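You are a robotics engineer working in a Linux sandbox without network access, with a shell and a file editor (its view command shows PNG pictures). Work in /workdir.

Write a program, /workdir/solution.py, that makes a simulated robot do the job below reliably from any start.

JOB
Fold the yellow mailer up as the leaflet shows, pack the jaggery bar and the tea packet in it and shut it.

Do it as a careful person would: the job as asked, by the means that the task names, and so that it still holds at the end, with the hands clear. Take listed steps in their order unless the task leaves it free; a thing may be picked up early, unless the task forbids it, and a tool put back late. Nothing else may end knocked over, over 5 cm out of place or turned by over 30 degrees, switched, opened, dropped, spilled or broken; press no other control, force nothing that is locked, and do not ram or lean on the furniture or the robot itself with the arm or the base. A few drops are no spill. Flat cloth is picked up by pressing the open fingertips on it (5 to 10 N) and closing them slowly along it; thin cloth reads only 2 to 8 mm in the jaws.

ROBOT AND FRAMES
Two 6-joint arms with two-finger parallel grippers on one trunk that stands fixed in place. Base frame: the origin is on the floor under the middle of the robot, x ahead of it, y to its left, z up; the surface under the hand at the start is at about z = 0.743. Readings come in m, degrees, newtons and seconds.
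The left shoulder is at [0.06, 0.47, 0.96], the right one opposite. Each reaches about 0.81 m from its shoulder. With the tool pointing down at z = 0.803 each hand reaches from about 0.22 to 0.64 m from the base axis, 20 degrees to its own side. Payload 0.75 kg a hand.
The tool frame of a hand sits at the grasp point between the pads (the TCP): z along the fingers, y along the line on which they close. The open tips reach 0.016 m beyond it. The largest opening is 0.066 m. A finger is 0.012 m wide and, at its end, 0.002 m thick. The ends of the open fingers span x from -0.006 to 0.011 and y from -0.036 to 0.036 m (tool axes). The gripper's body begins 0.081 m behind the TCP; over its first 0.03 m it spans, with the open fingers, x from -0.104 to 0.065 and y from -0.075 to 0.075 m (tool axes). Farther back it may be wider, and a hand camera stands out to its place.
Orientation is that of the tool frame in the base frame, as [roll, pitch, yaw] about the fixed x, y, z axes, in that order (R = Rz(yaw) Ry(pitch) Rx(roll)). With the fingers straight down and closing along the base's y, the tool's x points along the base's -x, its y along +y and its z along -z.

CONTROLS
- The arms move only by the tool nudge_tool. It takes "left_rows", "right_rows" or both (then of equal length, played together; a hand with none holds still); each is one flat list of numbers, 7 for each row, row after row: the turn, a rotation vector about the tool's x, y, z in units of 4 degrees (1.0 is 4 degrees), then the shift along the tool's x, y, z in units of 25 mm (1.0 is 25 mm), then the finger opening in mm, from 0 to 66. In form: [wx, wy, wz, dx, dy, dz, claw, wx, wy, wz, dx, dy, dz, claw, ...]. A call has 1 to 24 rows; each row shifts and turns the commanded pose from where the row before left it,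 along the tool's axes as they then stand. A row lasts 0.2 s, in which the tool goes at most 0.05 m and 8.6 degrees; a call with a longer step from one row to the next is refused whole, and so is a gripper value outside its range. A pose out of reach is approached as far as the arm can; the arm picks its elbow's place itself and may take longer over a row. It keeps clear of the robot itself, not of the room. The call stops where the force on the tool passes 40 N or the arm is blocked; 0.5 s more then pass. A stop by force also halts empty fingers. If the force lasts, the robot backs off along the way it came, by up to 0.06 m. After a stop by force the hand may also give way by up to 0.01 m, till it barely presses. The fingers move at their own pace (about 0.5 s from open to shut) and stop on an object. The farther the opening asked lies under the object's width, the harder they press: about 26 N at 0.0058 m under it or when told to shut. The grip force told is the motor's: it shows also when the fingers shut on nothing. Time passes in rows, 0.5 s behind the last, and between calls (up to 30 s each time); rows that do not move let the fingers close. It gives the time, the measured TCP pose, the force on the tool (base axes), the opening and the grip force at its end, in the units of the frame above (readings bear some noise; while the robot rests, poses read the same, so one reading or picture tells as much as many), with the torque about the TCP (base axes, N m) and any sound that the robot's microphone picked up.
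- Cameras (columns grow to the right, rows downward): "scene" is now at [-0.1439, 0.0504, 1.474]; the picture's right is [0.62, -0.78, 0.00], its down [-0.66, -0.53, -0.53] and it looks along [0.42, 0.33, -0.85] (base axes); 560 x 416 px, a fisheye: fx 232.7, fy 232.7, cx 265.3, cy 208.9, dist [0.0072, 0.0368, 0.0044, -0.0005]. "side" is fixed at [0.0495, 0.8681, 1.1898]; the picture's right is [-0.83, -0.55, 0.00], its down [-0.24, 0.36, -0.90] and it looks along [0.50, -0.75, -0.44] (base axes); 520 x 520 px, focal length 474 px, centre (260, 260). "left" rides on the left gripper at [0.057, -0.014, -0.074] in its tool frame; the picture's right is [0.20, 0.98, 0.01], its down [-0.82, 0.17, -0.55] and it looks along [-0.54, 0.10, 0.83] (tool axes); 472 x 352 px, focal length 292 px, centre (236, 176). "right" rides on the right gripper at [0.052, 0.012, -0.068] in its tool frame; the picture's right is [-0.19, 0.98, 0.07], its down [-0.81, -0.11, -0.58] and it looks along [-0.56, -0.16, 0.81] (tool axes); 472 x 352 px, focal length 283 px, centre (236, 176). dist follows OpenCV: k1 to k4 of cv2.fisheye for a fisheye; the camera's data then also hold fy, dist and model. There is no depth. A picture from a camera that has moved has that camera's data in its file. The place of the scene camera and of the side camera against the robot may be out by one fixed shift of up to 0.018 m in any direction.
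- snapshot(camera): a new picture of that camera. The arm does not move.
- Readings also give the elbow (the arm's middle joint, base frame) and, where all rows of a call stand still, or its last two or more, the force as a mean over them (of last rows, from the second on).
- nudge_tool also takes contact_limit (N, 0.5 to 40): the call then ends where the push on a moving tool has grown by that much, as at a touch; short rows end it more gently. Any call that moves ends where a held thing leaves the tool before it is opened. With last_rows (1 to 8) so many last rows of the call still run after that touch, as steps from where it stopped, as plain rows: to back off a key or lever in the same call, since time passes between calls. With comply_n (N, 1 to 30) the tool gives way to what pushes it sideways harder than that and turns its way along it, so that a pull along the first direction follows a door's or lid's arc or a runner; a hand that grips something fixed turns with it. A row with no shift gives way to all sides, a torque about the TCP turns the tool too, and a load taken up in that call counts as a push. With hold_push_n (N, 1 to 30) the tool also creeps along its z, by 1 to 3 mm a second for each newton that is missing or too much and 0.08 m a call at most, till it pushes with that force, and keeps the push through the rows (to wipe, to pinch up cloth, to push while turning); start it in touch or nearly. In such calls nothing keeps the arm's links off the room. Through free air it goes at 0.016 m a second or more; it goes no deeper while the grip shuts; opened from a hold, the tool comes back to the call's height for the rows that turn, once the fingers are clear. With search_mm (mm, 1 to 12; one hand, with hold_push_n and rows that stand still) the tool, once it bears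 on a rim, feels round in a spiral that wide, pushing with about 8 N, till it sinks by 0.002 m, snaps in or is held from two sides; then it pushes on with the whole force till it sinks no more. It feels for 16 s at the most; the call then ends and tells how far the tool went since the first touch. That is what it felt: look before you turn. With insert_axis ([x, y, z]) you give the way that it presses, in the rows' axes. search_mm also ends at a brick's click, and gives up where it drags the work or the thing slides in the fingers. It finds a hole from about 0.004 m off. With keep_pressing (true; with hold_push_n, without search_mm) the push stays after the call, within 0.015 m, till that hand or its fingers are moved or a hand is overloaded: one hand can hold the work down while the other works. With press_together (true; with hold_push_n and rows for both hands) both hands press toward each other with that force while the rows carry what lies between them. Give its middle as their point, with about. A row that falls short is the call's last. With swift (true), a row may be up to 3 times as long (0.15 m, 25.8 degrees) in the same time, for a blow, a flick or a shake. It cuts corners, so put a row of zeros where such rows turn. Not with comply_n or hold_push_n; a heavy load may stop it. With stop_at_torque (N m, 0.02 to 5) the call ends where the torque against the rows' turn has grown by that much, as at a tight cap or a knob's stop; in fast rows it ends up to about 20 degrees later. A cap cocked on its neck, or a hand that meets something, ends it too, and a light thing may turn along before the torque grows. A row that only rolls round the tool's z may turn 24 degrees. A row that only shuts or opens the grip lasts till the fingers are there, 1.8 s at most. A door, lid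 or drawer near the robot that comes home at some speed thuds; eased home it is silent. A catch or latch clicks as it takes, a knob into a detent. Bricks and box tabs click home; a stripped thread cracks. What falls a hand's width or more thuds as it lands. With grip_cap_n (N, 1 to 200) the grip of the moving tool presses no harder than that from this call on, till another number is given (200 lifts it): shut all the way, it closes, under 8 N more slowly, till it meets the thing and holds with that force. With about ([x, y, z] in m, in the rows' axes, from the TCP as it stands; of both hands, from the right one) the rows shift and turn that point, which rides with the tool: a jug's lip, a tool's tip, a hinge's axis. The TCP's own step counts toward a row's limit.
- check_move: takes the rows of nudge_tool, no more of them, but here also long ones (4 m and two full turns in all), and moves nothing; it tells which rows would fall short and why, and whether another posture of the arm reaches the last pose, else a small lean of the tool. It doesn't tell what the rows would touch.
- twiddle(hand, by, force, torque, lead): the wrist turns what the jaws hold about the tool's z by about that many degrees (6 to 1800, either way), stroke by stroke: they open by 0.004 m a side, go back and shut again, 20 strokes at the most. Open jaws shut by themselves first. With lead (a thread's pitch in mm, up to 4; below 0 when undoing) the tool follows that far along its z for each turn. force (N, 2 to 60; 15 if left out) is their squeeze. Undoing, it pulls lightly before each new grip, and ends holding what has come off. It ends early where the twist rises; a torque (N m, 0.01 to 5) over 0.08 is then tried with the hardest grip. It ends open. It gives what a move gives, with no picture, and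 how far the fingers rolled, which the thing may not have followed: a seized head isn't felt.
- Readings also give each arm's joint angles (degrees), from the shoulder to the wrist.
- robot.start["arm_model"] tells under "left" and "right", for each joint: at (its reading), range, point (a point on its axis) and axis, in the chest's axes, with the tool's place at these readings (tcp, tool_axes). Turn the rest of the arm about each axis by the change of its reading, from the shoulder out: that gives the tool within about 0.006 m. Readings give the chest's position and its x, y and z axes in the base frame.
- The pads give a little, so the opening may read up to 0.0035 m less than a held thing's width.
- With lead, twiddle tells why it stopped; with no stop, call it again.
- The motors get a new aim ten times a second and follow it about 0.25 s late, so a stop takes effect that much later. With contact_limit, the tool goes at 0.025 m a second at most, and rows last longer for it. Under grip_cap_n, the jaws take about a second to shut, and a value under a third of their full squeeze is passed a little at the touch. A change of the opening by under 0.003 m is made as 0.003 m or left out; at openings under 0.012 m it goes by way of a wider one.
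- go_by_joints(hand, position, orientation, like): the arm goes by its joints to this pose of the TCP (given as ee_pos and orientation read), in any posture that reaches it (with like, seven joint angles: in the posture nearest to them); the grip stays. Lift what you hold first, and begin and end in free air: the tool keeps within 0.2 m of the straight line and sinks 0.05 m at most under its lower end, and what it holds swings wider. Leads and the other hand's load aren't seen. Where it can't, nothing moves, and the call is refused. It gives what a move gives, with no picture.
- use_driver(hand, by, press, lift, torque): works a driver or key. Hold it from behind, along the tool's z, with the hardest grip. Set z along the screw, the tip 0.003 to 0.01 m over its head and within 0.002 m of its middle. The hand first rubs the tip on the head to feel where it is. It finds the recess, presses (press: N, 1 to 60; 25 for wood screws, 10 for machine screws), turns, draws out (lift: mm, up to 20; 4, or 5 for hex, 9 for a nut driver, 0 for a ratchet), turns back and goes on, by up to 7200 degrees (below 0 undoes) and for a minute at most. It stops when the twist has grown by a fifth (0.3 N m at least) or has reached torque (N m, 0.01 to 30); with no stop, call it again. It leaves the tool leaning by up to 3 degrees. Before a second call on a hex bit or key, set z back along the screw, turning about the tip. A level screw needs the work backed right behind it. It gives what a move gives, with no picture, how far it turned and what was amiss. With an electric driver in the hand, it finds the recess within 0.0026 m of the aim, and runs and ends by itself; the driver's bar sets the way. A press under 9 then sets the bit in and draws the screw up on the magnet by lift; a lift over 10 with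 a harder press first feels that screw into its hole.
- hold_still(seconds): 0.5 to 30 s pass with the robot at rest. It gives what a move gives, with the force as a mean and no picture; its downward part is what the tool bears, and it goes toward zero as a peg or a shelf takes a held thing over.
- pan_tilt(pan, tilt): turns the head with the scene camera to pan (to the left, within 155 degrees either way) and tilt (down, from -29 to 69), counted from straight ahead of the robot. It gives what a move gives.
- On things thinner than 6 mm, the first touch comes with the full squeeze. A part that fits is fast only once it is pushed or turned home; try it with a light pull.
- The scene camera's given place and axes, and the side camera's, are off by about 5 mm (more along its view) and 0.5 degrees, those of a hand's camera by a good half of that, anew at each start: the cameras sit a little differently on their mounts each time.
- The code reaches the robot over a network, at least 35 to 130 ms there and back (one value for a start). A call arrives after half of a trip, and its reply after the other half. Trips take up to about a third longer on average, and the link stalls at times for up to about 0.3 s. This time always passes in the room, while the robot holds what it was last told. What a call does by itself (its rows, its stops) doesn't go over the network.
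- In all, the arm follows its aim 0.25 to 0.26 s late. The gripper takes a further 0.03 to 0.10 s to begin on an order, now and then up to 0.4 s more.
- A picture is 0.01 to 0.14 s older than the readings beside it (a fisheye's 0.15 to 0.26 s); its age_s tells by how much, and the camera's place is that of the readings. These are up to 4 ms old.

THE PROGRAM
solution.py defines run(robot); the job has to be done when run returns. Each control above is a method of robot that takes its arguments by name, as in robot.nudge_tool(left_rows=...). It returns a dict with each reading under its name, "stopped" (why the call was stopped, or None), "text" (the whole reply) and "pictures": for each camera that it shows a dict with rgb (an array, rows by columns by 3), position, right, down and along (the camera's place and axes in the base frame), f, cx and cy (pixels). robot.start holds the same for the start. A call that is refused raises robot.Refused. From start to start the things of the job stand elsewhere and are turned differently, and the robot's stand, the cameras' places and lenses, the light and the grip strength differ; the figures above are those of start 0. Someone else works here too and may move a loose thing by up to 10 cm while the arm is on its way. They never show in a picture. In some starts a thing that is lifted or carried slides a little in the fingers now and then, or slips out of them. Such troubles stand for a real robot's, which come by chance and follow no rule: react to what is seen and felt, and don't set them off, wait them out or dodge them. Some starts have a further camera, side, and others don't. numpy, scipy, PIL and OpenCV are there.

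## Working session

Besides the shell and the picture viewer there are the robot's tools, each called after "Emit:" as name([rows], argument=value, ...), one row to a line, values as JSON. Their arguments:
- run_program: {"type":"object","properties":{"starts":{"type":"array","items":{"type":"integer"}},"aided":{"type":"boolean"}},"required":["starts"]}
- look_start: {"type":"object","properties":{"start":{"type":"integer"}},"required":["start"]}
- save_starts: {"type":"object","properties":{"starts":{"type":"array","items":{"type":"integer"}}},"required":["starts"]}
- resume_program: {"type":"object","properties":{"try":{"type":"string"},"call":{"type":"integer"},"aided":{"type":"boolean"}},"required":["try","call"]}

Start 0 reads:
time: 0.0
left_ee_pos: [0.4159, 0.352, 1.0379]
left_orientation: [179.8, -0.7, -180.0]
left_ft_force: [-0.1, -0.2, -0.2]
left_torque: [-0.01, 0.04, 0.03]
left_width: 0.0661
left_finger_force: 0.0
left_joint angles: [18.3, 3.6, 0.0, 89.8, 0.1, 87.4, 18.3]
left_elbow: [0.134, 0.4451, 1.2559]
right_ee_pos: [0.2885, -0.0258, 1.0218]
right_orientation: [-179.2, -0.4, -180.0]
right_ft_force: [-0.4, 0.5, 0.6]
right_torque: [-0.01, 0.0, -0.02]
right_width: 0.0661
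right_finger_force: 0.1
right_joint angles: [62.8, 30.8, 0.0, 52.6, 0.0, 97.5, 62.7]
right_elbow: [0.154, -0.2879, 1.187]
chest position: [0.0002, -0.0001, 0.96]
chest axes: [[1.0, 0.0, 0.0], [0.0, 1.0, 0.0], [0.0, 0.0, 1.0]]
head pan, tilt: [38.6, 57.7]
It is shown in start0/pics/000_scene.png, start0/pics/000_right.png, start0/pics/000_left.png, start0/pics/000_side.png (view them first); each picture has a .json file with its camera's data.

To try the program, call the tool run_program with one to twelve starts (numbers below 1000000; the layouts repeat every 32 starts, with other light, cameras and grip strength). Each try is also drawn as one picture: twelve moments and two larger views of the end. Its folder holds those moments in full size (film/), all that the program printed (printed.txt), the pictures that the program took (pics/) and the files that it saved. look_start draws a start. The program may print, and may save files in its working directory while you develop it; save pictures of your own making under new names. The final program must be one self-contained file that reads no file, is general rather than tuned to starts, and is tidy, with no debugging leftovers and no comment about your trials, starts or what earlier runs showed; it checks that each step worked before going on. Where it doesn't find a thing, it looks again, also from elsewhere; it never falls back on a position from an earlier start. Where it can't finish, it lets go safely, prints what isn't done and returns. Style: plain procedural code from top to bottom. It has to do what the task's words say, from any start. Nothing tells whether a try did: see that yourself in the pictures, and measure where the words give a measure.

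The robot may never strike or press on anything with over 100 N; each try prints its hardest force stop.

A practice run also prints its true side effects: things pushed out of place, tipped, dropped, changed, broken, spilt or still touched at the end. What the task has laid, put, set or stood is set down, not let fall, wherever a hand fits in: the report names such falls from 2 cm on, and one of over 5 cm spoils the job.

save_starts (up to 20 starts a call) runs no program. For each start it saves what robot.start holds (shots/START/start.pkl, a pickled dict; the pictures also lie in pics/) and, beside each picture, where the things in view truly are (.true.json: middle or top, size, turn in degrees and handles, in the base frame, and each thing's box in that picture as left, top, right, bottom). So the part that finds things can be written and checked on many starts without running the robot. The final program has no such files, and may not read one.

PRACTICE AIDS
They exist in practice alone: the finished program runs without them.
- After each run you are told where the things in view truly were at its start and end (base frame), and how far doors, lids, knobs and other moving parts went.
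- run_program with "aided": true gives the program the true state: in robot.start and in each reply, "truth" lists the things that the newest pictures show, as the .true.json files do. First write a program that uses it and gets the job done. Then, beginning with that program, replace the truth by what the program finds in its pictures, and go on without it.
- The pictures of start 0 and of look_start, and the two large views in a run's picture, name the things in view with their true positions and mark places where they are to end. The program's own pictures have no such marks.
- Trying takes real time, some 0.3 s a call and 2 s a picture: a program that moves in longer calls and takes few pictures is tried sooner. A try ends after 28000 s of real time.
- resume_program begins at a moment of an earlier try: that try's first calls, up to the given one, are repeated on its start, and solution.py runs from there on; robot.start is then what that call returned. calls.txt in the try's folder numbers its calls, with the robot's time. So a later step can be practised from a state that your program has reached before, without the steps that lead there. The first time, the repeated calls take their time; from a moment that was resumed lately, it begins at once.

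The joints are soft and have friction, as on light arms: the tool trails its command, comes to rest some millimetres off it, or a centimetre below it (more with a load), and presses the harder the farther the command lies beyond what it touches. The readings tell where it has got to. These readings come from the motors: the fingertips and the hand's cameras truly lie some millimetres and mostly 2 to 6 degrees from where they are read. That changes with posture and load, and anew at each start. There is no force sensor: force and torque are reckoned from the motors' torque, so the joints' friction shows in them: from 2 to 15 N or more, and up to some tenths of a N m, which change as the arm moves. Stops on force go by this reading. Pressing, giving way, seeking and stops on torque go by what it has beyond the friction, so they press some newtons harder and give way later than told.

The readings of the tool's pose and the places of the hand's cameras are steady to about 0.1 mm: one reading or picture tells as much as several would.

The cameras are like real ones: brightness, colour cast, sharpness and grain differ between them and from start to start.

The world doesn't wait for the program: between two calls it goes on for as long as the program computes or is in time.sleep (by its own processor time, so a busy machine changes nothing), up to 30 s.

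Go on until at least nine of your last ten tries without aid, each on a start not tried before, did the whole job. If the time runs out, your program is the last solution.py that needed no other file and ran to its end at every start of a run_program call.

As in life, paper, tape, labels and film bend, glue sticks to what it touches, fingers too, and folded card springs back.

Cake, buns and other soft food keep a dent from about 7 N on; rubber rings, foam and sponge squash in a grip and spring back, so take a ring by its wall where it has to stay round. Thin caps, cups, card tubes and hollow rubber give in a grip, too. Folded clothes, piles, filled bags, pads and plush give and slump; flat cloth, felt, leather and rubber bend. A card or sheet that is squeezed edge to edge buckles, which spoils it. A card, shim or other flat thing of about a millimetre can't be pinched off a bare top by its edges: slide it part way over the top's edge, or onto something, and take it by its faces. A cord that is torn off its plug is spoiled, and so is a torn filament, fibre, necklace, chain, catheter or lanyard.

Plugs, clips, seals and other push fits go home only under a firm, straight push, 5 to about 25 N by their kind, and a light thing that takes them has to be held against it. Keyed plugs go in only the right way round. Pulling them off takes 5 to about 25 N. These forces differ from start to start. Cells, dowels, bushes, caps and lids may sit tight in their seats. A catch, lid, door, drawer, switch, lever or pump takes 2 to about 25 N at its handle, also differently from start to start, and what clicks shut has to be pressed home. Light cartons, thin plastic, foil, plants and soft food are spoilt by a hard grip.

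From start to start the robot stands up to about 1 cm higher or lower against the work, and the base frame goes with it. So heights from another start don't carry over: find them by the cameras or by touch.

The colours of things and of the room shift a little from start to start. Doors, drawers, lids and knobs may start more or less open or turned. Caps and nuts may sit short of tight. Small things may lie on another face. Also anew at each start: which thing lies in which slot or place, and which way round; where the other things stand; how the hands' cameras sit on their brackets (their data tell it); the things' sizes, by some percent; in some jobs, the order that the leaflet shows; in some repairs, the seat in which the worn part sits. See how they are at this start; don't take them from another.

```bash
cd /workdir && ls -laR . | head -50 && cat start0/pics/*.json; nproc; free -g
```

```text
.:
total 16
drwxr-xr-x  4 agent agent 4096 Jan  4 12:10 .
drwxr-xr-x 22 root  root  4096 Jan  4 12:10 ..
drwxr-xr-x  2 agent agent 4096 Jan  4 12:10 pics
drwxr-xr-x  3 agent agent 4096 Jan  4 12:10 start0

./pics:
total 8
drwxr-xr-x 2 agent agent 4096 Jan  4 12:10 .
drwxr-xr-x 4 agent agent 4096 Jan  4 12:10 ..

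./start0:
total 12
drwxr-xr-x 3 agent agent 4096 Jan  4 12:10 .
drwxr-xr-x 4 agent agent 4096 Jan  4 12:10 ..
drwxr-xr-x 2 agent agent 4096 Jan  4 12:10 pics

./start0/pics:
total 1092
drwxr-xr-x 2 agent agent   4096 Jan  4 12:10 .
drwxr-xr-x 3 agent agent   4096 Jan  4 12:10 ..
-rw-r--r-- 1 agent agent    195 Jan  1  1970 000_left.json
-rw-r--r-- 1 agent agent 195014 Jan  1  1970 000_left.png
-rw-r--r-- 1 agent agent    201 Jan  1  1970 000_right.json
-rw-r--r-- 1 agent agent 210743 Jan  1  1970 000_right.png
-rw-r--r-- 1 agent agent    272 Jan  1  1970 000_scene.json
-rw-r--r-- 1 agent agent 313322 Jan  1  1970 000_scene.png
-rw-r--r-- 1 agent agent    198 Jan  1  1970 000_side.json
-rw-r--r-- 1 agent agent 364882 Jan  1  1970 000_side.png
{"position": [0.3595, 0.3376, 1.111], "right": [-0.1988, 0.98, -0.0006], "down": [0.8228, 0.1672, 0.5431], "along": [0.5323, 0.1075, -0.8396], "f": 291.9, "cx": 236.0, "cy": 176.0, "age_s": 0.03}{"position": [0.2366, -0.0131, 1.0894], "right": [0.1852, 0.9791, -0.0841], "down": [0.8091, -0.1033, 0.5785], "along": [0.5577, -0.1752, -0.8113], "f": 283.0, "cx": 236.0, "cy": 176.0, "age_s": 0.028}{"position": [-0.1439, 0.0504, 1.474], "right": [0.6245, -0.781, 0.0], "down": [-0.6604, -0.5281, -0.5339], "along": [0.417, 0.3334, -0.8456], "f": 232.7, "cx": 265.3, "cy": 208.9, "fy": 232.7, "dist": [0.0072, 0.0368, 0.0044, -0.0005], "model": "fisheye", "age_s": 0.235}{"position": [0.0495, 0.8681, 1.1898], "right": [-0.8331, -0.5532, 0.0], "down": [-0.2409, 0.3628, -0.9002], "along": [0.498, -0.7499, -0.4355], "f": 473.9, "cx": 260.0, "cy": 260.0, "age_s": 0.025}2
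               total        used        free      shared  buff/cache   available
Mem:               3           0           3           0           0           3
Swap:              0           0           0
```

View /workdir/start0/pics/000_scene.png

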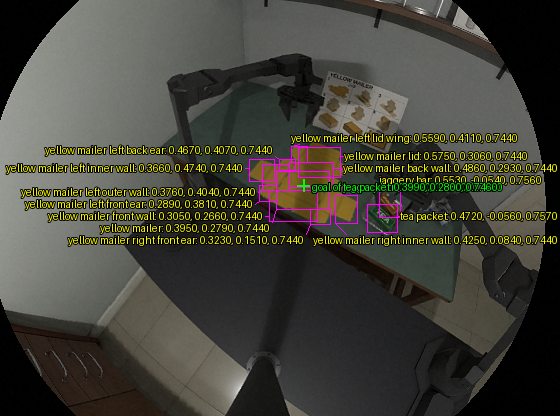

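View /workdir/start0/pics/000_right.png

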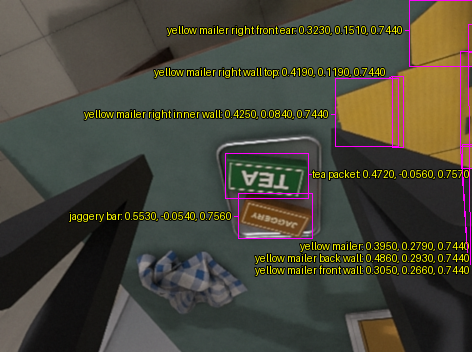

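View /workdir/start0/pics/000_left.png

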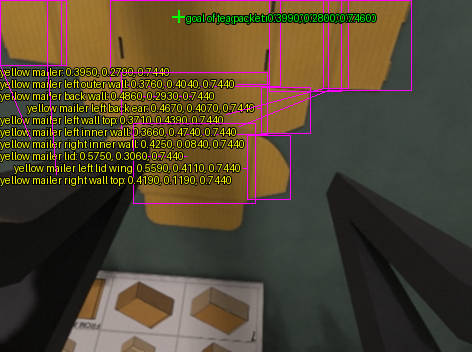

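View /workdir/start0/pics/000_side.png

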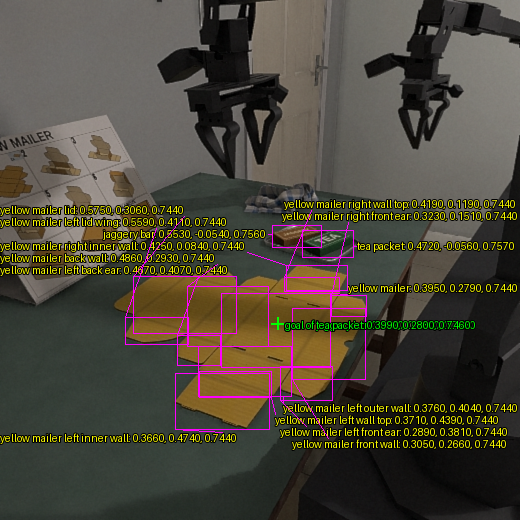

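Emit:
save_starts(starts=[0,1,2,3,4,5,6,7,8,9,10,11,12,13,14,15])

```text
shots/0: start.pkl, pics/000_scene.true.json, pics/000_right.true.json, pics/000_left.true.json, pics/000_side.true.json
shots/1: start.pkl, pics/000_scene.true.json, pics/000_right.true.json, pics/000_left.true.json, pics/000_side.true.json
shots/2: start.pkl, pics/000_scene.true.json, pics/000_right.true.json, pics/000_left.true.json, pics/000_side.true.json
shots/3: start.pkl, pics/000_scene.true.json, pics/000_right.true.json, pics/000_left.true.json, pics/000_side.true.json
shots/4: start.pkl, pics/000_scene.true.json, pics/000_right.true.json, pics/000_left.true.json, pics/000_side.true.json
shots/5: start.pkl, pics/000_scene.true.json, pics/000_right.true.json, pics/000_left.true.json, pics/000_side.true.json
shots/6: start.pkl, pics/000_scene.true.json, pics/000_right.true.json, pics/000_left.true.json, pics/000_side.true.json
shots/7: start.pkl, pics/000_scene.true.json, pics/000_right.true.json, pics/000_left.true.json, pics/000_side.true.json
shots/8: start.pkl, pics/000_scene.true.json, pics/000_right.true.json, pics/000_left.true.json, pics/000_side.true.json
shots/9: start.pkl, pics/000_scene.true.json, pics/000_right.true.json, pics/000_left.true.json, pics/000_side.true.json
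shots/10: start.pkl, pics/000_scene.true.json, pics/000_right.true.json, pics/000_left.true.json, pics/000_side.true.json
shots/11: start.pkl, pics/000_scene.true.json, pics/000_right.true.json, pics/000_left.true.json, pics/000_side.true.json
shots/12: start.pkl, pics/000_scene.true.json, pics/000_right.true.json, pics/000_left.true.json, pics/000_side.true.json
shots/13: start.pkl, pics/000_scene.true.json, pics/000_right.true.json, pics/000_left.true.json, pics/000_side.true.json
shots/14: start.pkl, pics/000_scene.true.json, pics/000_right.true.json, pics/000_left.true.json, pics/000_side.true.json
shots/15: start.pkl, pics/000_scene.true.json, pics/000_right.true.json, pics/000_left.true.json, pics/000_side.true.json
```

```bash
cd /workdir && ls -R shots/0; cat shots/0/pics/000_scene.true.json; echo; cat shots/0/pics/000_side.true.json; python3 -c "
import pickle
d=pickle.load(open('shots/0/start.pkl','rb'))
for k,v in d.items():
    if k=='pictures':
        for c,p in v.items(): print(c,{a:(b if a!='rgb' else b.shape) for a,b in p.items()})
    else: print(k,v)
"; python3 -V; pip list 2>/dev/null
```

```text
shots/0:
pics
start.pkl

shots/0/pics:
000_left.json
000_left.png
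000_left.true.json
000_right.json
000_right.png
000_right.true.json
000_scene.json
000_scene.png
000_scene.true.json
000_side.json
000_side.png
000_side.true.json
{"time_s": 0.0, "things": [{"name": "yellow mailer", "centre": [0.395, 0.279, 0.744], "size": [0.186, 0.118, 0.003], "yaw": -81.0, "tilt": 0, "foot_top_z": [0.743, 0.746], "box": [276, 171, 329, 209]}, {"name": "jaggery bar", "centre": [0.553, -0.054, 0.756], "size": [0.106, 0.053, 0.019], "yaw": -116.0, "tilt": 0, "foot_top_z": [0.747, 0.766], "box": [379, 191, 400, 217]}, {"name": "yellow mailer inside", "top": [0.399, 0.28, 0.746], "size": [0.142, 0.091], "yaw": -81.0}, {"name": "tea packet", "centre": [0.472, -0.056, 0.757], "size": [0.112, 0.055, 0.021], "yaw": -105.0, "tilt": 0, "foot_top_z": [0.747, 0.768], "box": [367, 204, 397, 232]}, {"name": "yellow mailer left outer wall", "centre": [0.376, 0.404, 0.744], "moves": "turns", "axis": [0.99, 0.15, 0.0], "pivot": [0.381, 0.371, 0.744], "now": -0.0, "shut_open": [90.0, 0.0], "box": [262, 164, 289, 190]}, {"name": "yellow mailer left back ear", "centre": [0.467, 0.407, 0.744], "handles": [[0.46, 0.427, 0.744]], "moves": "turns", "axis": [0.99, 0.15, 0.0], "pivot": [0.473, 0.382, 0.744], "now": 0.0, "shut_open": [90.0, 0.0], "box": [279, 159, 295, 170]}, {"name": "yellow mailer back wall", "centre": [0.486, 0.293, 0.744], "moves": "turns", "axis": [0.15, -0.99, 0.0], "pivot": [0.454, 0.288, 0.744], "now": -0.0, "shut_open": [90.0, 0.0], "box": [289, 162, 333, 187]}, {"name": "yellow mailer left wall top", "centre": [0.371, 0.439, 0.744], "moves": "turns", "axis": [0.99, 0.15, 0.0], "pivot": [0.372, 0.436, 0.744], "now": 0.0, "shut_open": [90.0, 0.0]}, {"name": "yellow mailer left front ear", "centre": [0.289, 0.381, 0.744], "handles": [[0.29, 0.402, 0.744]],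 "moves": "turns", "axis": [0.99, 0.15, 0.0], "pivot": [0.291, 0.354, 0.744], "now": -0.0, "shut_open": [90.0, 0.0], "box": [259, 185, 276, 201]}, {"name": "yellow mailer left inner wall", "centre": [0.366, 0.474, 0.744], "handles": [[0.362, 0.498, 0.744]], "moves": "turns", "axis": [0.99, 0.15, 0.0], "pivot": [0.371, 0.442, 0.744], "now": 0.0, "shut_open": [90.0, 0.0], "box": [249, 159, 274, 181]}, {"name": "yellow mailer front wall", "centre": [0.305, 0.266, 0.744], "moves": "turns", "axis": [-0.15, 0.99, 0.0], "pivot": [0.337, 0.27, 0.744], "now": 0.0, "shut_open": [90.0, 0.0], "box": [269, 190, 317, 221]}, {"name": "yellow mailer right inner wall", "centre": [0.425, 0.084, 0.744], "handles": [[0.428, 0.06, 0.744]], "moves": "turns", "axis": [-0.99, -0.15, 0.0], "pivot": [0.42, 0.116, 0.744], "now": 0.0, "shut_open": [90.0, 0.0], "box": [335, 195, 357, 223]}, {"name": "yellow mailer right front ear", "centre": [0.323, 0.151, 0.744], "handles": [[0.33, 0.131, 0.744]], "moves": "turns", "axis": [-0.99, -0.15, 0.0], "pivot": [0.317, 0.176, 0.744], "now": -0.0, "shut_open": [90.0, 0.0], "box": [310, 209, 330, 224]}, {"name": "yellow mailer left lid wing", "centre": [0.559, 0.411, 0.744], "handles": [[0.568, 0.437, 0.744]], "moves": "turns", "axis": [0.99, 0.15, 0.0], "pivot": [0.561, 0.387, 0.744], "now": 0.0, "shut_open": [90.0, 0.0], "box": [291, 146, 307, 162]}, {"name": "yellow mailer lid", "centre": [0.575, 0.306, 0.744], "moves": "turns", "axis": [0.15, -0.99, 0.0], "pivot": [0.518, 0.298, 0.744], "now": -0.0, "shut_open": [90.0, 0.0], "box": [298, 147, 340, 177]}, {"name": "yellow mailer right wall top", "centre": [0.419, 0.119, 0.744], "moves": "turns", "axis": [-0.99, -0.15, 0.0], "pivot": [0.419, 0.123, 0.744], "now": 0.0, "shut_open": [90.0, 0.0]}]}
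{"time_s": 0.0, "things": [{"name": "yellow mailer", "centre": [0.395, 0.279, 0.744], "size": [0.186, 0.118, 0.003], "yaw": -81.0, "tilt": 0, "foot_top_z": [0.743, 0.746], "box": [221, 293, 330, 367]}, {"name": "jaggery bar", "centre": [0.553, -0.054, 0.756], "size": [0.106, 0.053, 0.019], "yaw": -116.0, "tilt": 0, "foot_top_z": [0.747, 0.766], "box": [272, 225, 321, 247]}, {"name": "yellow mailer inside", "top": [0.399, 0.28, 0.746], "size": [0.142, 0.091], "yaw": -81.0}, {"name": "tea packet", "centre": [0.472, -0.056, 0.757], "size": [0.112, 0.055, 0.021], "yaw": -105.0, "tilt": 0, "foot_top_z": [0.747, 0.768], "box": [302, 230, 353, 257]}, {"name": "yellow mailer left outer wall", "centre": [0.376, 0.404, 0.744], "moves": "turns", "axis": [0.99, 0.15, 0.0], "pivot": [0.381, 0.371, 0.744], "now": -0.0, "shut_open": [90.0, 0.0], "box": [198, 346, 291, 396]}, {"name": "yellow mailer left back ear", "centre": [0.467, 0.407, 0.744], "handles": [[0.46, 0.427, 0.744]], "moves": "turns", "axis": [0.99, 0.15, 0.0], "pivot": [0.473, 0.382, 0.744], "now": 0.0, "shut_open": [90.0, 0.0], "box": [177, 335, 220, 365]}, {"name": "yellow mailer back wall", "centre": [0.486, 0.293, 0.744], "moves": "turns", "axis": [0.15, -0.99, 0.0], "pivot": [0.454, 0.288, 0.744], "now": -0.0, "shut_open": [90.0, 0.0], "box": [187, 286, 268, 346]}, {"name": "yellow mailer left wall top", "centre": [0.371, 0.439, 0.744], "moves": "turns", "axis": [0.99, 0.15, 0.0], "pivot": [0.372, 0.436, 0.744], "now": 0.0, "shut_open": [90.0, 0.0], "box": [199, 371, 271, 397]}, {"name": "yellow mailer left front ear", "centre": [0.289, 0.381, 0.744], "handles": [[0.29, 0.402, 0.744]], "moves": "turns", "axis": [0.99, 0.15, 0.0], "pivot": [0.291, 0.354, 0.744], "now": -0.0, "shut_open": [90.0, 0.0], "box": [280, 366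, 332, 400]}, {"name": "yellow mailer left inner wall", "centre": [0.366, 0.474, 0.744], "handles": [[0.362, 0.498, 0.744]], "moves": "turns", "axis": [0.99, 0.15, 0.0], "pivot": [0.371, 0.442, 0.744], "now": 0.0, "shut_open": [90.0, 0.0], "box": [175, 373, 269, 429]}, {"name": "yellow mailer front wall", "centre": [0.305, 0.266, 0.744], "moves": "turns", "axis": [-0.15, 0.99, 0.0], "pivot": [0.337, 0.27, 0.744], "now": 0.0, "shut_open": [90.0, 0.0], "box": [292, 308, 365, 379]}, {"name": "yellow mailer right inner wall", "centre": [0.425, 0.084, 0.744], "handles": [[0.428, 0.06, 0.744]], "moves": "turns", "axis": [-0.99, -0.15, 0.0], "pivot": [0.42, 0.116, 0.744], "now": 0.0, "shut_open": [90.0, 0.0], "box": [286, 265, 347, 290]}, {"name": "yellow mailer right front ear", "centre": [0.323, 0.151, 0.744], "handles": [[0.33, 0.131, 0.744]], "moves": "turns", "axis": [-0.99, -0.15, 0.0], "pivot": [0.317, 0.176, 0.744], "now": -0.0, "shut_open": [90.0, 0.0], "box": [331, 295, 366, 316]}, {"name": "yellow mailer left lid wing", "centre": [0.559, 0.411, 0.744], "handles": [[0.568, 0.437, 0.744]], "moves": "turns", "axis": [0.99, 0.15, 0.0], "pivot": [0.561, 0.387, 0.744], "now": 0.0, "shut_open": [90.0, 0.0], "box": [125, 317, 188, 344]}, {"name": "yellow mailer lid", "centre": [0.575, 0.306, 0.744], "moves": "turns", "axis": [0.15, -0.99, 0.0], "pivot": [0.518, 0.298, 0.744], "now": -0.0, "shut_open": [90.0, 0.0], "box": [133, 276, 236, 333]}, {"name": "yellow mailer right wall top", "centre": [0.419, 0.119, 0.744], "moves": "turns", "axis": [-0.99, -0.15, 0.0], "pivot": [0.419, 0.123, 0.744], "now": 0.0, "shut_open": [90.0, 0.0], "box": [284, 277, 339, 291]}]}stopped None
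text time: 0.0
left_ee_pos: [0.4159, 0.352, 1.0379]
left_orientation: [179.8, -0.7, -180.0]
left_ft_force: [-0.1, -0.2, -0.2]
left_torque: [-0.01, 0.04, 0.03]
left_width: 0.0661
left_finger_force: 0.0
left_joint angles: [18.3, 3.6, 0.0, 89.8, 0.1, 87.4, 18.3]
left_elbow: [0.134, 0.4451, 1.2559]
right_ee_pos: [0.2885, -0.0258, 1.0218]
right_orientation: [-179.2, -0.4, -180.0]
right_ft_force: [-0.4, 0.5, 0.6]
right_torque: [-0.01, 0.0, -0.02]
right_width: 0.0661
right_finger_force: 0.1
right_joint angles: [62.8, 30.8, 0.0, 52.6, 0.0, 97.5, 62.7]
right_elbow: [0.154, -0.2879, 1.187]
chest position: [0.0002, -0.0001, 0.96]
chest axes: [[1.0, 0.0, 0.0], [0.0, 1.0, 0.0], [0.0, 0.0, 1.0]]
head pan, tilt: [38.6, 57.7]
time 0.0
left_ee_pos [0.4159, 0.352, 1.0379]
left_orientation [179.8, -0.7, -180.0]
left_ft_force [-0.1, -0.2, -0.2]
left_torque [-0.01, 0.04, 0.03]
left_width 0.0661
left_finger_force 0.0
left_joint angles [18.3, 3.6, 0.0, 89.8, 0.1, 87.4, 18.3]
left_elbow [0.134, 0.4451, 1.2559]
right_ee_pos [0.2885, -0.0258, 1.0218]
right_orientation [-179.2, -0.4, -180.0]
right_ft_force [-0.4, 0.5, 0.6]
right_torque [-0.01, 0.0, -0.02]
right_width 0.0661
right_finger_force 0.1
right_joint angles [62.8, 30.8, 0.0, 52.6, 0.0, 97.5, 62.7]
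right_elbow [0.154, -0.2879, 1.187]
chest position [0.0002, -0.0001, 0.96]
chest axes [[1.0, 0.0, 0.0], [0.0, 1.0, 0.0], [0.0, 0.0, 1.0]]
head pan, tilt [38.6, 57.7]
scene {'position': array([-0.1439,  0.0504,  1.474 ]), 'right': array([ 0.6245, -0.781 ,  0.    ]), 'down': array([-0.6604, -0.5281, -0.5339]), 'along': array([ 0.417 ,  0.3334, -0.8456]), 'f': 232.7, 'cx': 265.3, 'cy': 208.9, 'fy': 232.7, 'dist': array([ 0.0072,  0.0368,  0.0044, -0.0005]), 'model': 'fisheye', 'age_s': 0.235, 'rgb': (416, 560, 3)}
right {'position': array([ 0.2366, -0.0131,  1.0894]), 'right': array([ 0.1852,  0.9791, -0.0841]), 'down': array([ 0.8091, -0.1033,  0.5785]), 'along': array([ 0.5577, -0.1752, -0.8113]), 'f': 283.0, 'cx': 236.0, 'cy': 176.0, 'age_s': 0.028, 'rgb': (352, 472, 3)}
left {'position': array([0.3595, 0.3376, 1.111 ]), 'right': array([-1.988e-01,  9.800e-01, -6.000e-04]), 'down': array([0.8228, 0.1672, 0.5431]), 'along': array([ 0.5323,  0.1075, -0.8396]), 'f': 291.9, 'cx': 236.0, 'cy': 176.0, 'age_s': 0.03, 'rgb': (352, 472, 3)}
side {'position': array([0.0495, 0.8681, 1.1898]), 'right': array([-0.8331, -0.5532,  0.    ]), 'down': array([-0.2409,  0.3628, -0.9002]), 'along': array([ 0.498 , -0.7499, -0.4355]), 'f': 473.9, 'cx': 260.0, 'cy': 260.0, 'age_s': 0.025, 'rgb': (520, 520, 3)}
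arm_model {'left': {'at': [18.32, 3.62, 0.0, 89.81, 0.06, 87.39, 18.26], 'range': [[-175.0, 175.0], [-104.0, 70.0], [0.0, 0.0], [2.0, 178.0], [-175.0, 175.0], [-105.0, 126.0], [-175.0, 175.0]], 'point': [[0.06, 0.47, -0.048], [0.06, 0.47, 0.0], [0.06, 0.47, 0.0], [0.1344, 0.4454, 0.2956], [0.3239, 0.3826, 0.2837], [0.4187, 0.3513, 0.2777], [0.4172, 0.3516, 0.173]], 'axis': [[0.0, 0.0, -1.0], [0.3143, 0.9493, 0.0], [0.0, 0.0, 0.0], [0.3143, 0.9493, 0.0], [-0.9476, 0.3137, 0.0597], [0.3142, 0.9493, -0.001], [0.0138, -0.0035, 0.9999]], 'slides': [False, False, False, False, False, False, False], 'tcp': [0.416, 0.352, 0.078], 'tool_axes': [[-0.9999, 0.0002, 0.013], [0.0003, 1.0, 0.0035], [-0.013, 0.0035, -0.9999]]}, 'right': {'at': [62.77, 30.81, 0.0, 52.6, 0.04, 97.53, 62.68], 'range': [[-175.0, 175.0], [-104.0, 70.0], [0.0, 0.0], [2.0, 178.0], [-175.0, 175.0], [-105.0, 126.0], [-175.0, 175.0]], 'point': [[0.06, -0.47, -0.0481], [0.06, -0.47, 0.0], [0.06, -0.47, 0.0], [0.1537, -0.2879, 0.2272], [0.2446, -0.1113, 0.2502], [0.2901, -0.0229, 0.2616], [0.2892, -0.0244, 0.1569]], 'axis': [[0.0, 0.0, 1.0], [-0.8892, 0.4576, 0.0], [0.0, 0.0, 0.0], [-0.8892, 0.4576, 0.0], [0.4546, 0.8833, 0.1149], [-0.8892, 0.4575, 0.0006], [-0.008, -0.0141, -0.9999]], 'slides': [False, False, False, False, False, False, False], 'tcp': [0.2886, -0.0258, 0.0619], 'tool_axes': [[-1.0, -0.0007, 0.0072], [-0.0008, 0.9999, -0.0141], [-0.0072, -0.0141, -0.9999]]}}
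Python 3.13.15
```

Emit:
save_starts(starts=[16,17,18,19,20,21,22,23,24,25,26,27,28,29,30,31])

```text
shots/16: start.pkl, pics/000_scene.true.json, pics/000_right.true.json, pics/000_left.true.json, pics/000_side.true.json
shots/17: start.pkl, pics/000_scene.true.json, pics/000_right.true.json, pics/000_left.true.json, pics/000_side.true.json
shots/18: start.pkl, pics/000_scene.true.json, pics/000_right.true.json, pics/000_left.true.json, pics/000_side.true.json
shots/19: start.pkl, pics/000_scene.true.json, pics/000_right.true.json, pics/000_left.true.json, pics/000_side.true.json
shots/20: start.pkl, pics/000_scene.true.json, pics/000_right.true.json, pics/000_left.true.json, pics/000_side.true.json
shots/21: start.pkl, pics/000_scene.true.json, pics/000_right.true.json, pics/000_left.true.json, pics/000_side.true.json
shots/22: start.pkl, pics/000_scene.true.json, pics/000_right.true.json, pics/000_left.true.json, pics/000_side.true.json
shots/23: start.pkl, pics/000_scene.true.json, pics/000_right.true.json, pics/000_left.true.json, pics/000_side.true.json
shots/24: start.pkl, pics/000_scene.true.json, pics/000_right.true.json, pics/000_left.true.json, pics/000_side.true.json
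shots/25: start.pkl, pics/000_scene.true.json, pics/000_right.true.json, pics/000_left.true.json, pics/000_side.true.json
shots/26: start.pkl, pics/000_scene.true.json, pics/000_right.true.json, pics/000_left.true.json, pics/000_side.true.json
shots/27: start.pkl, pics/000_scene.true.json, pics/000_right.true.json, pics/000_left.true.json, pics/000_side.true.json
shots/28: start.pkl, pics/000_scene.true.json, pics/000_right.true.json, pics/000_left.true.json, pics/000_side.true.json
shots/29: start.pkl, pics/000_scene.true.json, pics/000_right.true.json, pics/000_left.true.json, pics/000_side.true.json
shots/30: start.pkl, pics/000_scene.true.json, pics/000_right.true.json, pics/000_left.true.json, pics/000_side.true.json
shots/31: start.pkl, pics/000_scene.true.json, pics/000_right.true.json, pics/000_left.true.json, pics/000_side.true.json
```

```bash
cd /workdir && mkdir -p dev && cat > dev/ov.py <<'E'
import pickle, json, numpy as np, glob
from PIL import Image
for s in range(32):
    d=pickle.load(open(f'shots/{s}/start.pkl','rb'))
    T={}
    for f in glob.glob(f'shots/{s}/pics/*.true.json'):
        for t in json.load(open(f))['things']: T[t['name']]=t
    m=T['yellow mailer']
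    print(s,list(d['pictures']),m['centre'],m['size'],m['yaw'],'| J',[T['jaggery bar'][k] for k in('centre','size','yaw')] if 'jaggery bar' in T else None,'| T',[T['tea packet'][k] for k in('centre','size','yaw')] if 'tea packet' in T else None, d['head pan, tilt'])
names=set()
for f in glob.glob(f'shots/*/pics/*.true.json'):
    for t in json.load(open(f))['things']: names.add(t['name'])
print(sorted(names))
E
python3 dev/ov.py; python3 -c "
import cv2,scipy,numpy;print(cv2.__version__,scipy.__version__,numpy.__version__)
import importlib
for m in ['mujoco','matplotlib','torch','sklearn','skimage','numba']:
    print(m, importlib.util.find_spec(m))
"; which gcc g++ cc
```

```text
0 ['scene', 'right', 'left', 'side'] [0.395, 0.279, 0.744] [0.186, 0.118, 0.003] -81.0 | J [[0.553, -0.054, 0.756], [0.106, 0.053, 0.019], -116.0] | T [[0.472, -0.056, 0.757], [0.112, 0.055, 0.021], -105.0] [38.6, 57.7]
1 ['scene', 'right', 'left', 'side'] [0.332, -0.007, 0.744] [0.186, 0.118, 0.003] -81.0 | J [[0.347, -0.326, 0.756], [0.102, 0.051, 0.019], -119.0] | T [[0.431, -0.342, 0.757], [0.11, 0.054, 0.02], 80.0] [8.7, 68.8]
2 ['scene', 'right', 'left', 'side'] [0.277, 0.146, 0.734] [0.186, 0.118, 0.003] -73.0 | J [[0.36, -0.178, 0.746], [0.102, 0.051, 0.019], -166.0] | T [[0.364, -0.289, 0.746], [0.099, 0.049, 0.019], -1.0] [-3.4, 55.9]
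3 ['scene', 'right', 'left', 'side'] [0.333, 0.062, 0.74] [0.186, 0.118, 0.003] -95.0 | J [[0.399, -0.278, 0.753], [0.096, 0.048, 0.02], -72.0] | T [[0.31, -0.257, 0.753], [0.11, 0.054, 0.021], -109.0] [-24.2, 48.8]
4 ['scene', 'right', 'left', 'side'] [0.384, 0.119, 0.734] [0.186, 0.118, 0.003] -57.0 | J [[0.45, -0.2, 0.746], [0.103, 0.052, 0.019], 144.0] | T [[0.344, -0.231, 0.747], [0.113, 0.056, 0.02], 115.0] [-8.7, 39.2]
5 ['scene', 'right', 'left', 'side'] [0.358, 0.086, 0.742] [0.186, 0.118, 0.003] -58.0 | J [[0.478, -0.24, 0.754], [0.094, 0.047, 0.02], -112.0] | T [[0.568, -0.257, 0.755], [0.106, 0.052, 0.021], -105.0] [-14.1, 51.9]
6 ['scene', 'right', 'left', 'side'] [0.334, 0.124, 0.747] [0.186, 0.118, 0.003] -73.0 | J [[0.382, -0.214, 0.76], [0.1, 0.05, 0.021], 126.0] | T [[0.455, -0.178, 0.76], [0.109, 0.054, 0.02], 124.0] [2.2, 35.9]
7 ['scene', 'right', 'left', 'side'] [0.369, 0.219, 0.741] [0.186, 0.118, 0.003] -48.0 | J [[0.318, -0.203, 0.753], [0.101, 0.05, 0.019], 165.0] | T [[0.296, -0.278, 0.754], [0.101, 0.05, 0.02], -11.0] [28.9, 68.8]
8 ['scene', 'right', 'left', 'side'] [0.33, 0.269, 0.748] [0.186, 0.118, 0.003] -104.0 | J [[0.389, -0.107, 0.761], [0.102, 0.051, 0.02], -75.0] | T [[0.455, -0.055, 0.761], [0.102, 0.051, 0.019], 128.0] [23.1, 33.3]
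9 ['scene', 'right', 'left', 'side'] [0.402, 0.292, 0.739] [0.186, 0.118, 0.003] -96.0 | J [[0.497, -0.05, 0.752], [0.104, 0.052, 0.02], 94.0] | T [[0.42, -0.095, 0.752], [0.098, 0.048, 0.02], -93.0] [16.1, 39.6]
10 ['scene', 'right', 'left', 'side'] [0.293, 0.203, 0.732] [0.186, 0.118, 0.003] -103.0 | J [[0.335, -0.203, 0.744], [0.108, 0.054, 0.02], -10.0] | T [[0.353, -0.107, 0.745], [0.104, 0.052, 0.021], 38.0] [-27.4, 56.5]
11 ['scene', 'right', 'left', 'side'] [0.337, 0.105, 0.735] [0.186, 0.118, 0.003] -109.0 | J [[0.402, -0.206, 0.747], [0.106, 0.053, 0.019], 39.0] | T [[0.438, -0.292, 0.747], [0.105, 0.052, 0.018], 54.0] [-32.5, 68.8]
12 ['scene', 'right', 'left', 'side'] [0.37, 0.143, 0.739] [0.186, 0.118, 0.003] -87.0 | J [[0.396, -0.236, 0.751], [0.098, 0.049, 0.02], 175.0] | T [[0.497, -0.241, 0.752], [0.102, 0.051, 0.021], 70.0] [-29.4, 62.8]
13 ['scene', 'right', 'left', 'side'] [0.283, 0.037, 0.739] [0.186, 0.118, 0.003] -95.0 | J [[0.353, -0.371, 0.752], [0.099, 0.049, 0.022], 44.0] | T [[0.322, -0.287, 0.751], [0.101, 0.05, 0.02], -142.0] [-24.1, 68.8]
14 ['scene', 'right', 'left', 'side'] [0.312, 0.184, 0.748] [0.186, 0.118, 0.003] -99.0 | J [[0.378, -0.187, 0.76], [0.105, 0.053, 0.019], -34.0] | T [[0.355, -0.254, 0.761], [0.101, 0.05, 0.021], -28.0] [-18.0, 57.2]
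15 ['scene', 'right', 'left', 'side'] [0.371, 0.241, 0.735] [0.186, 0.118, 0.003] -92.0 | J [[0.489, -0.216, 0.747], [0.099, 0.05, 0.019], 135.0] | T [[0.415, -0.279, 0.748], [0.098, 0.049, 0.022], 62.0] [12.8, 34.1]
16 ['scene', 'right', 'left', 'side'] [0.286, 0.027, 0.732] [0.186, 0.118, 0.003] -62.0 | J [[0.322, -0.387, 0.744], [0.102, 0.051, 0.02], -22.0] | T [[0.382, -0.294, 0.745], [0.109, 0.054, 0.021], 151.0] [13.1, 68.8]
17 ['scene', 'right', 'left', 'side'] [0.356, 0.093, 0.74] [0.186, 0.118, 0.003] -79.0 | J [[0.399, -0.267, 0.752], [0.093, 0.046, 0.019], -132.0] | T [[0.394, -0.362, 0.753], [0.111, 0.055, 0.02], -2.0] [-2.8, 68.8]
18 ['scene', 'right', 'left', 'side'] [0.366, 0.247, 0.732] [0.186, 0.118, 0.003] -89.0 | J [[0.367, -0.158, 0.745], [0.1, 0.05, 0.021], -45.0] | T [[0.351, -0.247, 0.745], [0.109, 0.054, 0.021], 173.0] [-15.0, 68.8]
19 ['scene', 'right', 'left', 'side'] [0.31, 0.192, 0.732] [0.186, 0.118, 0.003] -58.0 | J [[0.311, -0.166, 0.745], [0.096, 0.048, 0.021], -61.0] | T [[0.39, -0.175, 0.744], [0.098, 0.049, 0.019], -82.0] [-1.6, 63.3]
20 ['scene', 'right', 'left', 'side'] [0.344, 0.024, 0.747] [0.186, 0.118, 0.003] -95.0 | J [[0.394, -0.294, 0.759], [0.105, 0.053, 0.019], 180.0] | T [[0.391, -0.382, 0.759], [0.106, 0.052, 0.019], -1.0] [0.8, 50.6]
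21 ['scene', 'right', 'left', 'side'] [0.335, 0.229, 0.739] [0.186, 0.118, 0.003] -90.0 | J [[0.493, -0.193, 0.752], [0.093, 0.047, 0.02], 59.0] | T [[0.403, -0.139, 0.752], [0.1, 0.049, 0.02], 67.0] [-4.7, 34.1]
22 ['scene', 'right', 'left', 'side'] [0.326, 0.049, 0.751] [0.186, 0.118, 0.003] -82.0 | J [[0.306, -0.35, 0.763], [0.096, 0.048, 0.019], 163.0] | T [[0.349, -0.274, 0.765], [0.1, 0.05, 0.021], 0.0] [6.5, 38.4]
23 ['scene', 'right', 'left', 'side'] [0.321, 0.22, 0.749] [0.186, 0.118, 0.003] -70.0 | J [[0.372, -0.221, 0.761], [0.097, 0.048, 0.019], -53.0] | T [[0.419, -0.165, 0.761], [0.109, 0.054, 0.019], 127.0] [-4.3, 39.6]
24 ['scene', 'right', 'left', 'side'] [0.45, 0.142, 0.733] [0.186, 0.118, 0.003] -43.0 | J [[0.411, -0.257, 0.745], [0.094, 0.047, 0.019], -90.0] | T [[0.466, -0.179, 0.746], [0.102, 0.051, 0.02], 101.0] [-10.1, 64.8]
25 ['scene', 'right', 'left', 'side'] [0.357, 0.295, 0.735] [0.186, 0.118, 0.003] -82.0 | J [[0.426, -0.229, 0.749], [0.105, 0.053, 0.022], -2.0] | T [[0.43, -0.124, 0.748], [0.112, 0.055, 0.02], 176.0] [4.3, 56.8]
26 ['scene', 'right', 'left', 'side'] [0.382, 0.149, 0.745] [0.186, 0.118, 0.003] -75.0 | J [[0.522, -0.239, 0.757], [0.103, 0.052, 0.019], 60.0] | T [[0.443, -0.193, 0.757], [0.113, 0.056, 0.019], -120.0] [-25.2, 39.8]
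27 ['scene', 'right', 'left', 'side'] [0.336, 0.082, 0.736] [0.186, 0.118, 0.003] -88.0 | J [[0.556, -0.275, 0.748], [0.098, 0.049, 0.019], -155.0] | T [[0.45, -0.282, 0.749], [0.102, 0.051, 0.02], -86.0] [18.6, 59.9]
28 ['scene', 'right', 'left', 'side'] [0.326, 0.162, 0.749] [0.186, 0.118, 0.003] -36.0 | J [[0.563, -0.158, 0.76], [0.108, 0.054, 0.019], -140.0] | T [[0.504, -0.089, 0.762], [0.107, 0.053, 0.021], 8.0] [13.0, 35.8]
29 ['scene', 'right', 'left', 'side'] [0.282, -0.01, 0.733] [0.186, 0.118, 0.003] -48.0 | J [[0.456, -0.327, 0.745], [0.101, 0.051, 0.019], 91.0] | T [[0.361, -0.328, 0.746], [0.097, 0.048, 0.021], -45.0] [19.0, 55.6]
30 ['scene', 'right', 'left', 'side'] [0.314, 0.167, 0.743] [0.186, 0.118, 0.003] -109.0 | J [[0.4, -0.121, 0.756], [0.101, 0.051, 0.021], 24.0] | T [[0.431, -0.224, 0.756], [0.098, 0.049, 0.02], 4.0] [10.1, 49.0]
31 ['scene', 'right', 'left', 'side'] [0.294, 0.151, 0.747] [0.186, 0.118, 0.003] -104.0 | J [[0.332, -0.16, 0.76], [0.096, 0.048, 0.02], 62.0] | T [[0.373, -0.234, 0.76], [0.104, 0.051, 0.019], -151.0] [-14.4, 68.8]
['jaggery bar', 'napkin', 'parcel tray', 'tea packet', 'yellow mailer', 'yellow mailer back wall', 'yellow mailer front wall', 'yellow mailer inside', 'yellow mailer left back ear', 'yellow mailer left front ear', 'yellow mailer left inner wall', 'yellow mailer left lid wing', 'yellow mailer left outer wall', 'yellow mailer left wall top', 'yellow mailer lid', 'yellow mailer right back ear', 'yellow mailer right front ear', 'yellow mailer right inner wall', 'yellow mailer right lid wing', 'yellow mailer right outer wall', 'yellow mailer right wall top', 'yellow mailer tuck flap']
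4.12.0 1.16.1 2.3.5
matplotlib None
torch None
sklearn None
skimage None
numba Nonewhich: no gcc in (/usr/local/sbin:/usr/local/bin:/usr/sbin:/usr/bin:/sbin:/bin)
which: no g++ in (/usr/local/sbin:/usr/local/bin:/usr/sbin:/usr/bin:/sbin:/bin)
which: no cc in (/usr/local/sbin:/usr/local/bin:/usr/sbin:/usr/bin:/sbin:/bin)
```

```bash
cd /workdir && cat > dev/m.py <<'E'
import pickle, numpy as np, sys
from PIL import Image
ims=[]
for s in range(12):
    d=pickle.load(open(f'shots/{s}/start.pkl','rb'))
    ims.append(d['pictures']['scene']['rgb'])
print([i.shape for i in ims])
W=np.vstack([np.hstack(ims[i*3:i*3+3]) for i in range(4)])
Image.fromarray(W).save('dev/m.png')
d=pickle.load(open(f'shots/0/start.pkl','rb'))
Image.fromarray(d['pictures']['scene']['rgb'][50:250,220:440]).resize((1320,1200),Image.BICUBIC).save('dev/m2.png')
E
python3 dev/m.py
```

```text
[(416, 560, 3), (416, 560, 3), (416, 560, 3), (416, 560, 3), (416, 560, 3), (416, 560, 3), (416, 560, 3), (416, 560, 3), (416, 560, 3), (416, 560, 3), (416, 560, 3), (416, 560, 3)]
```

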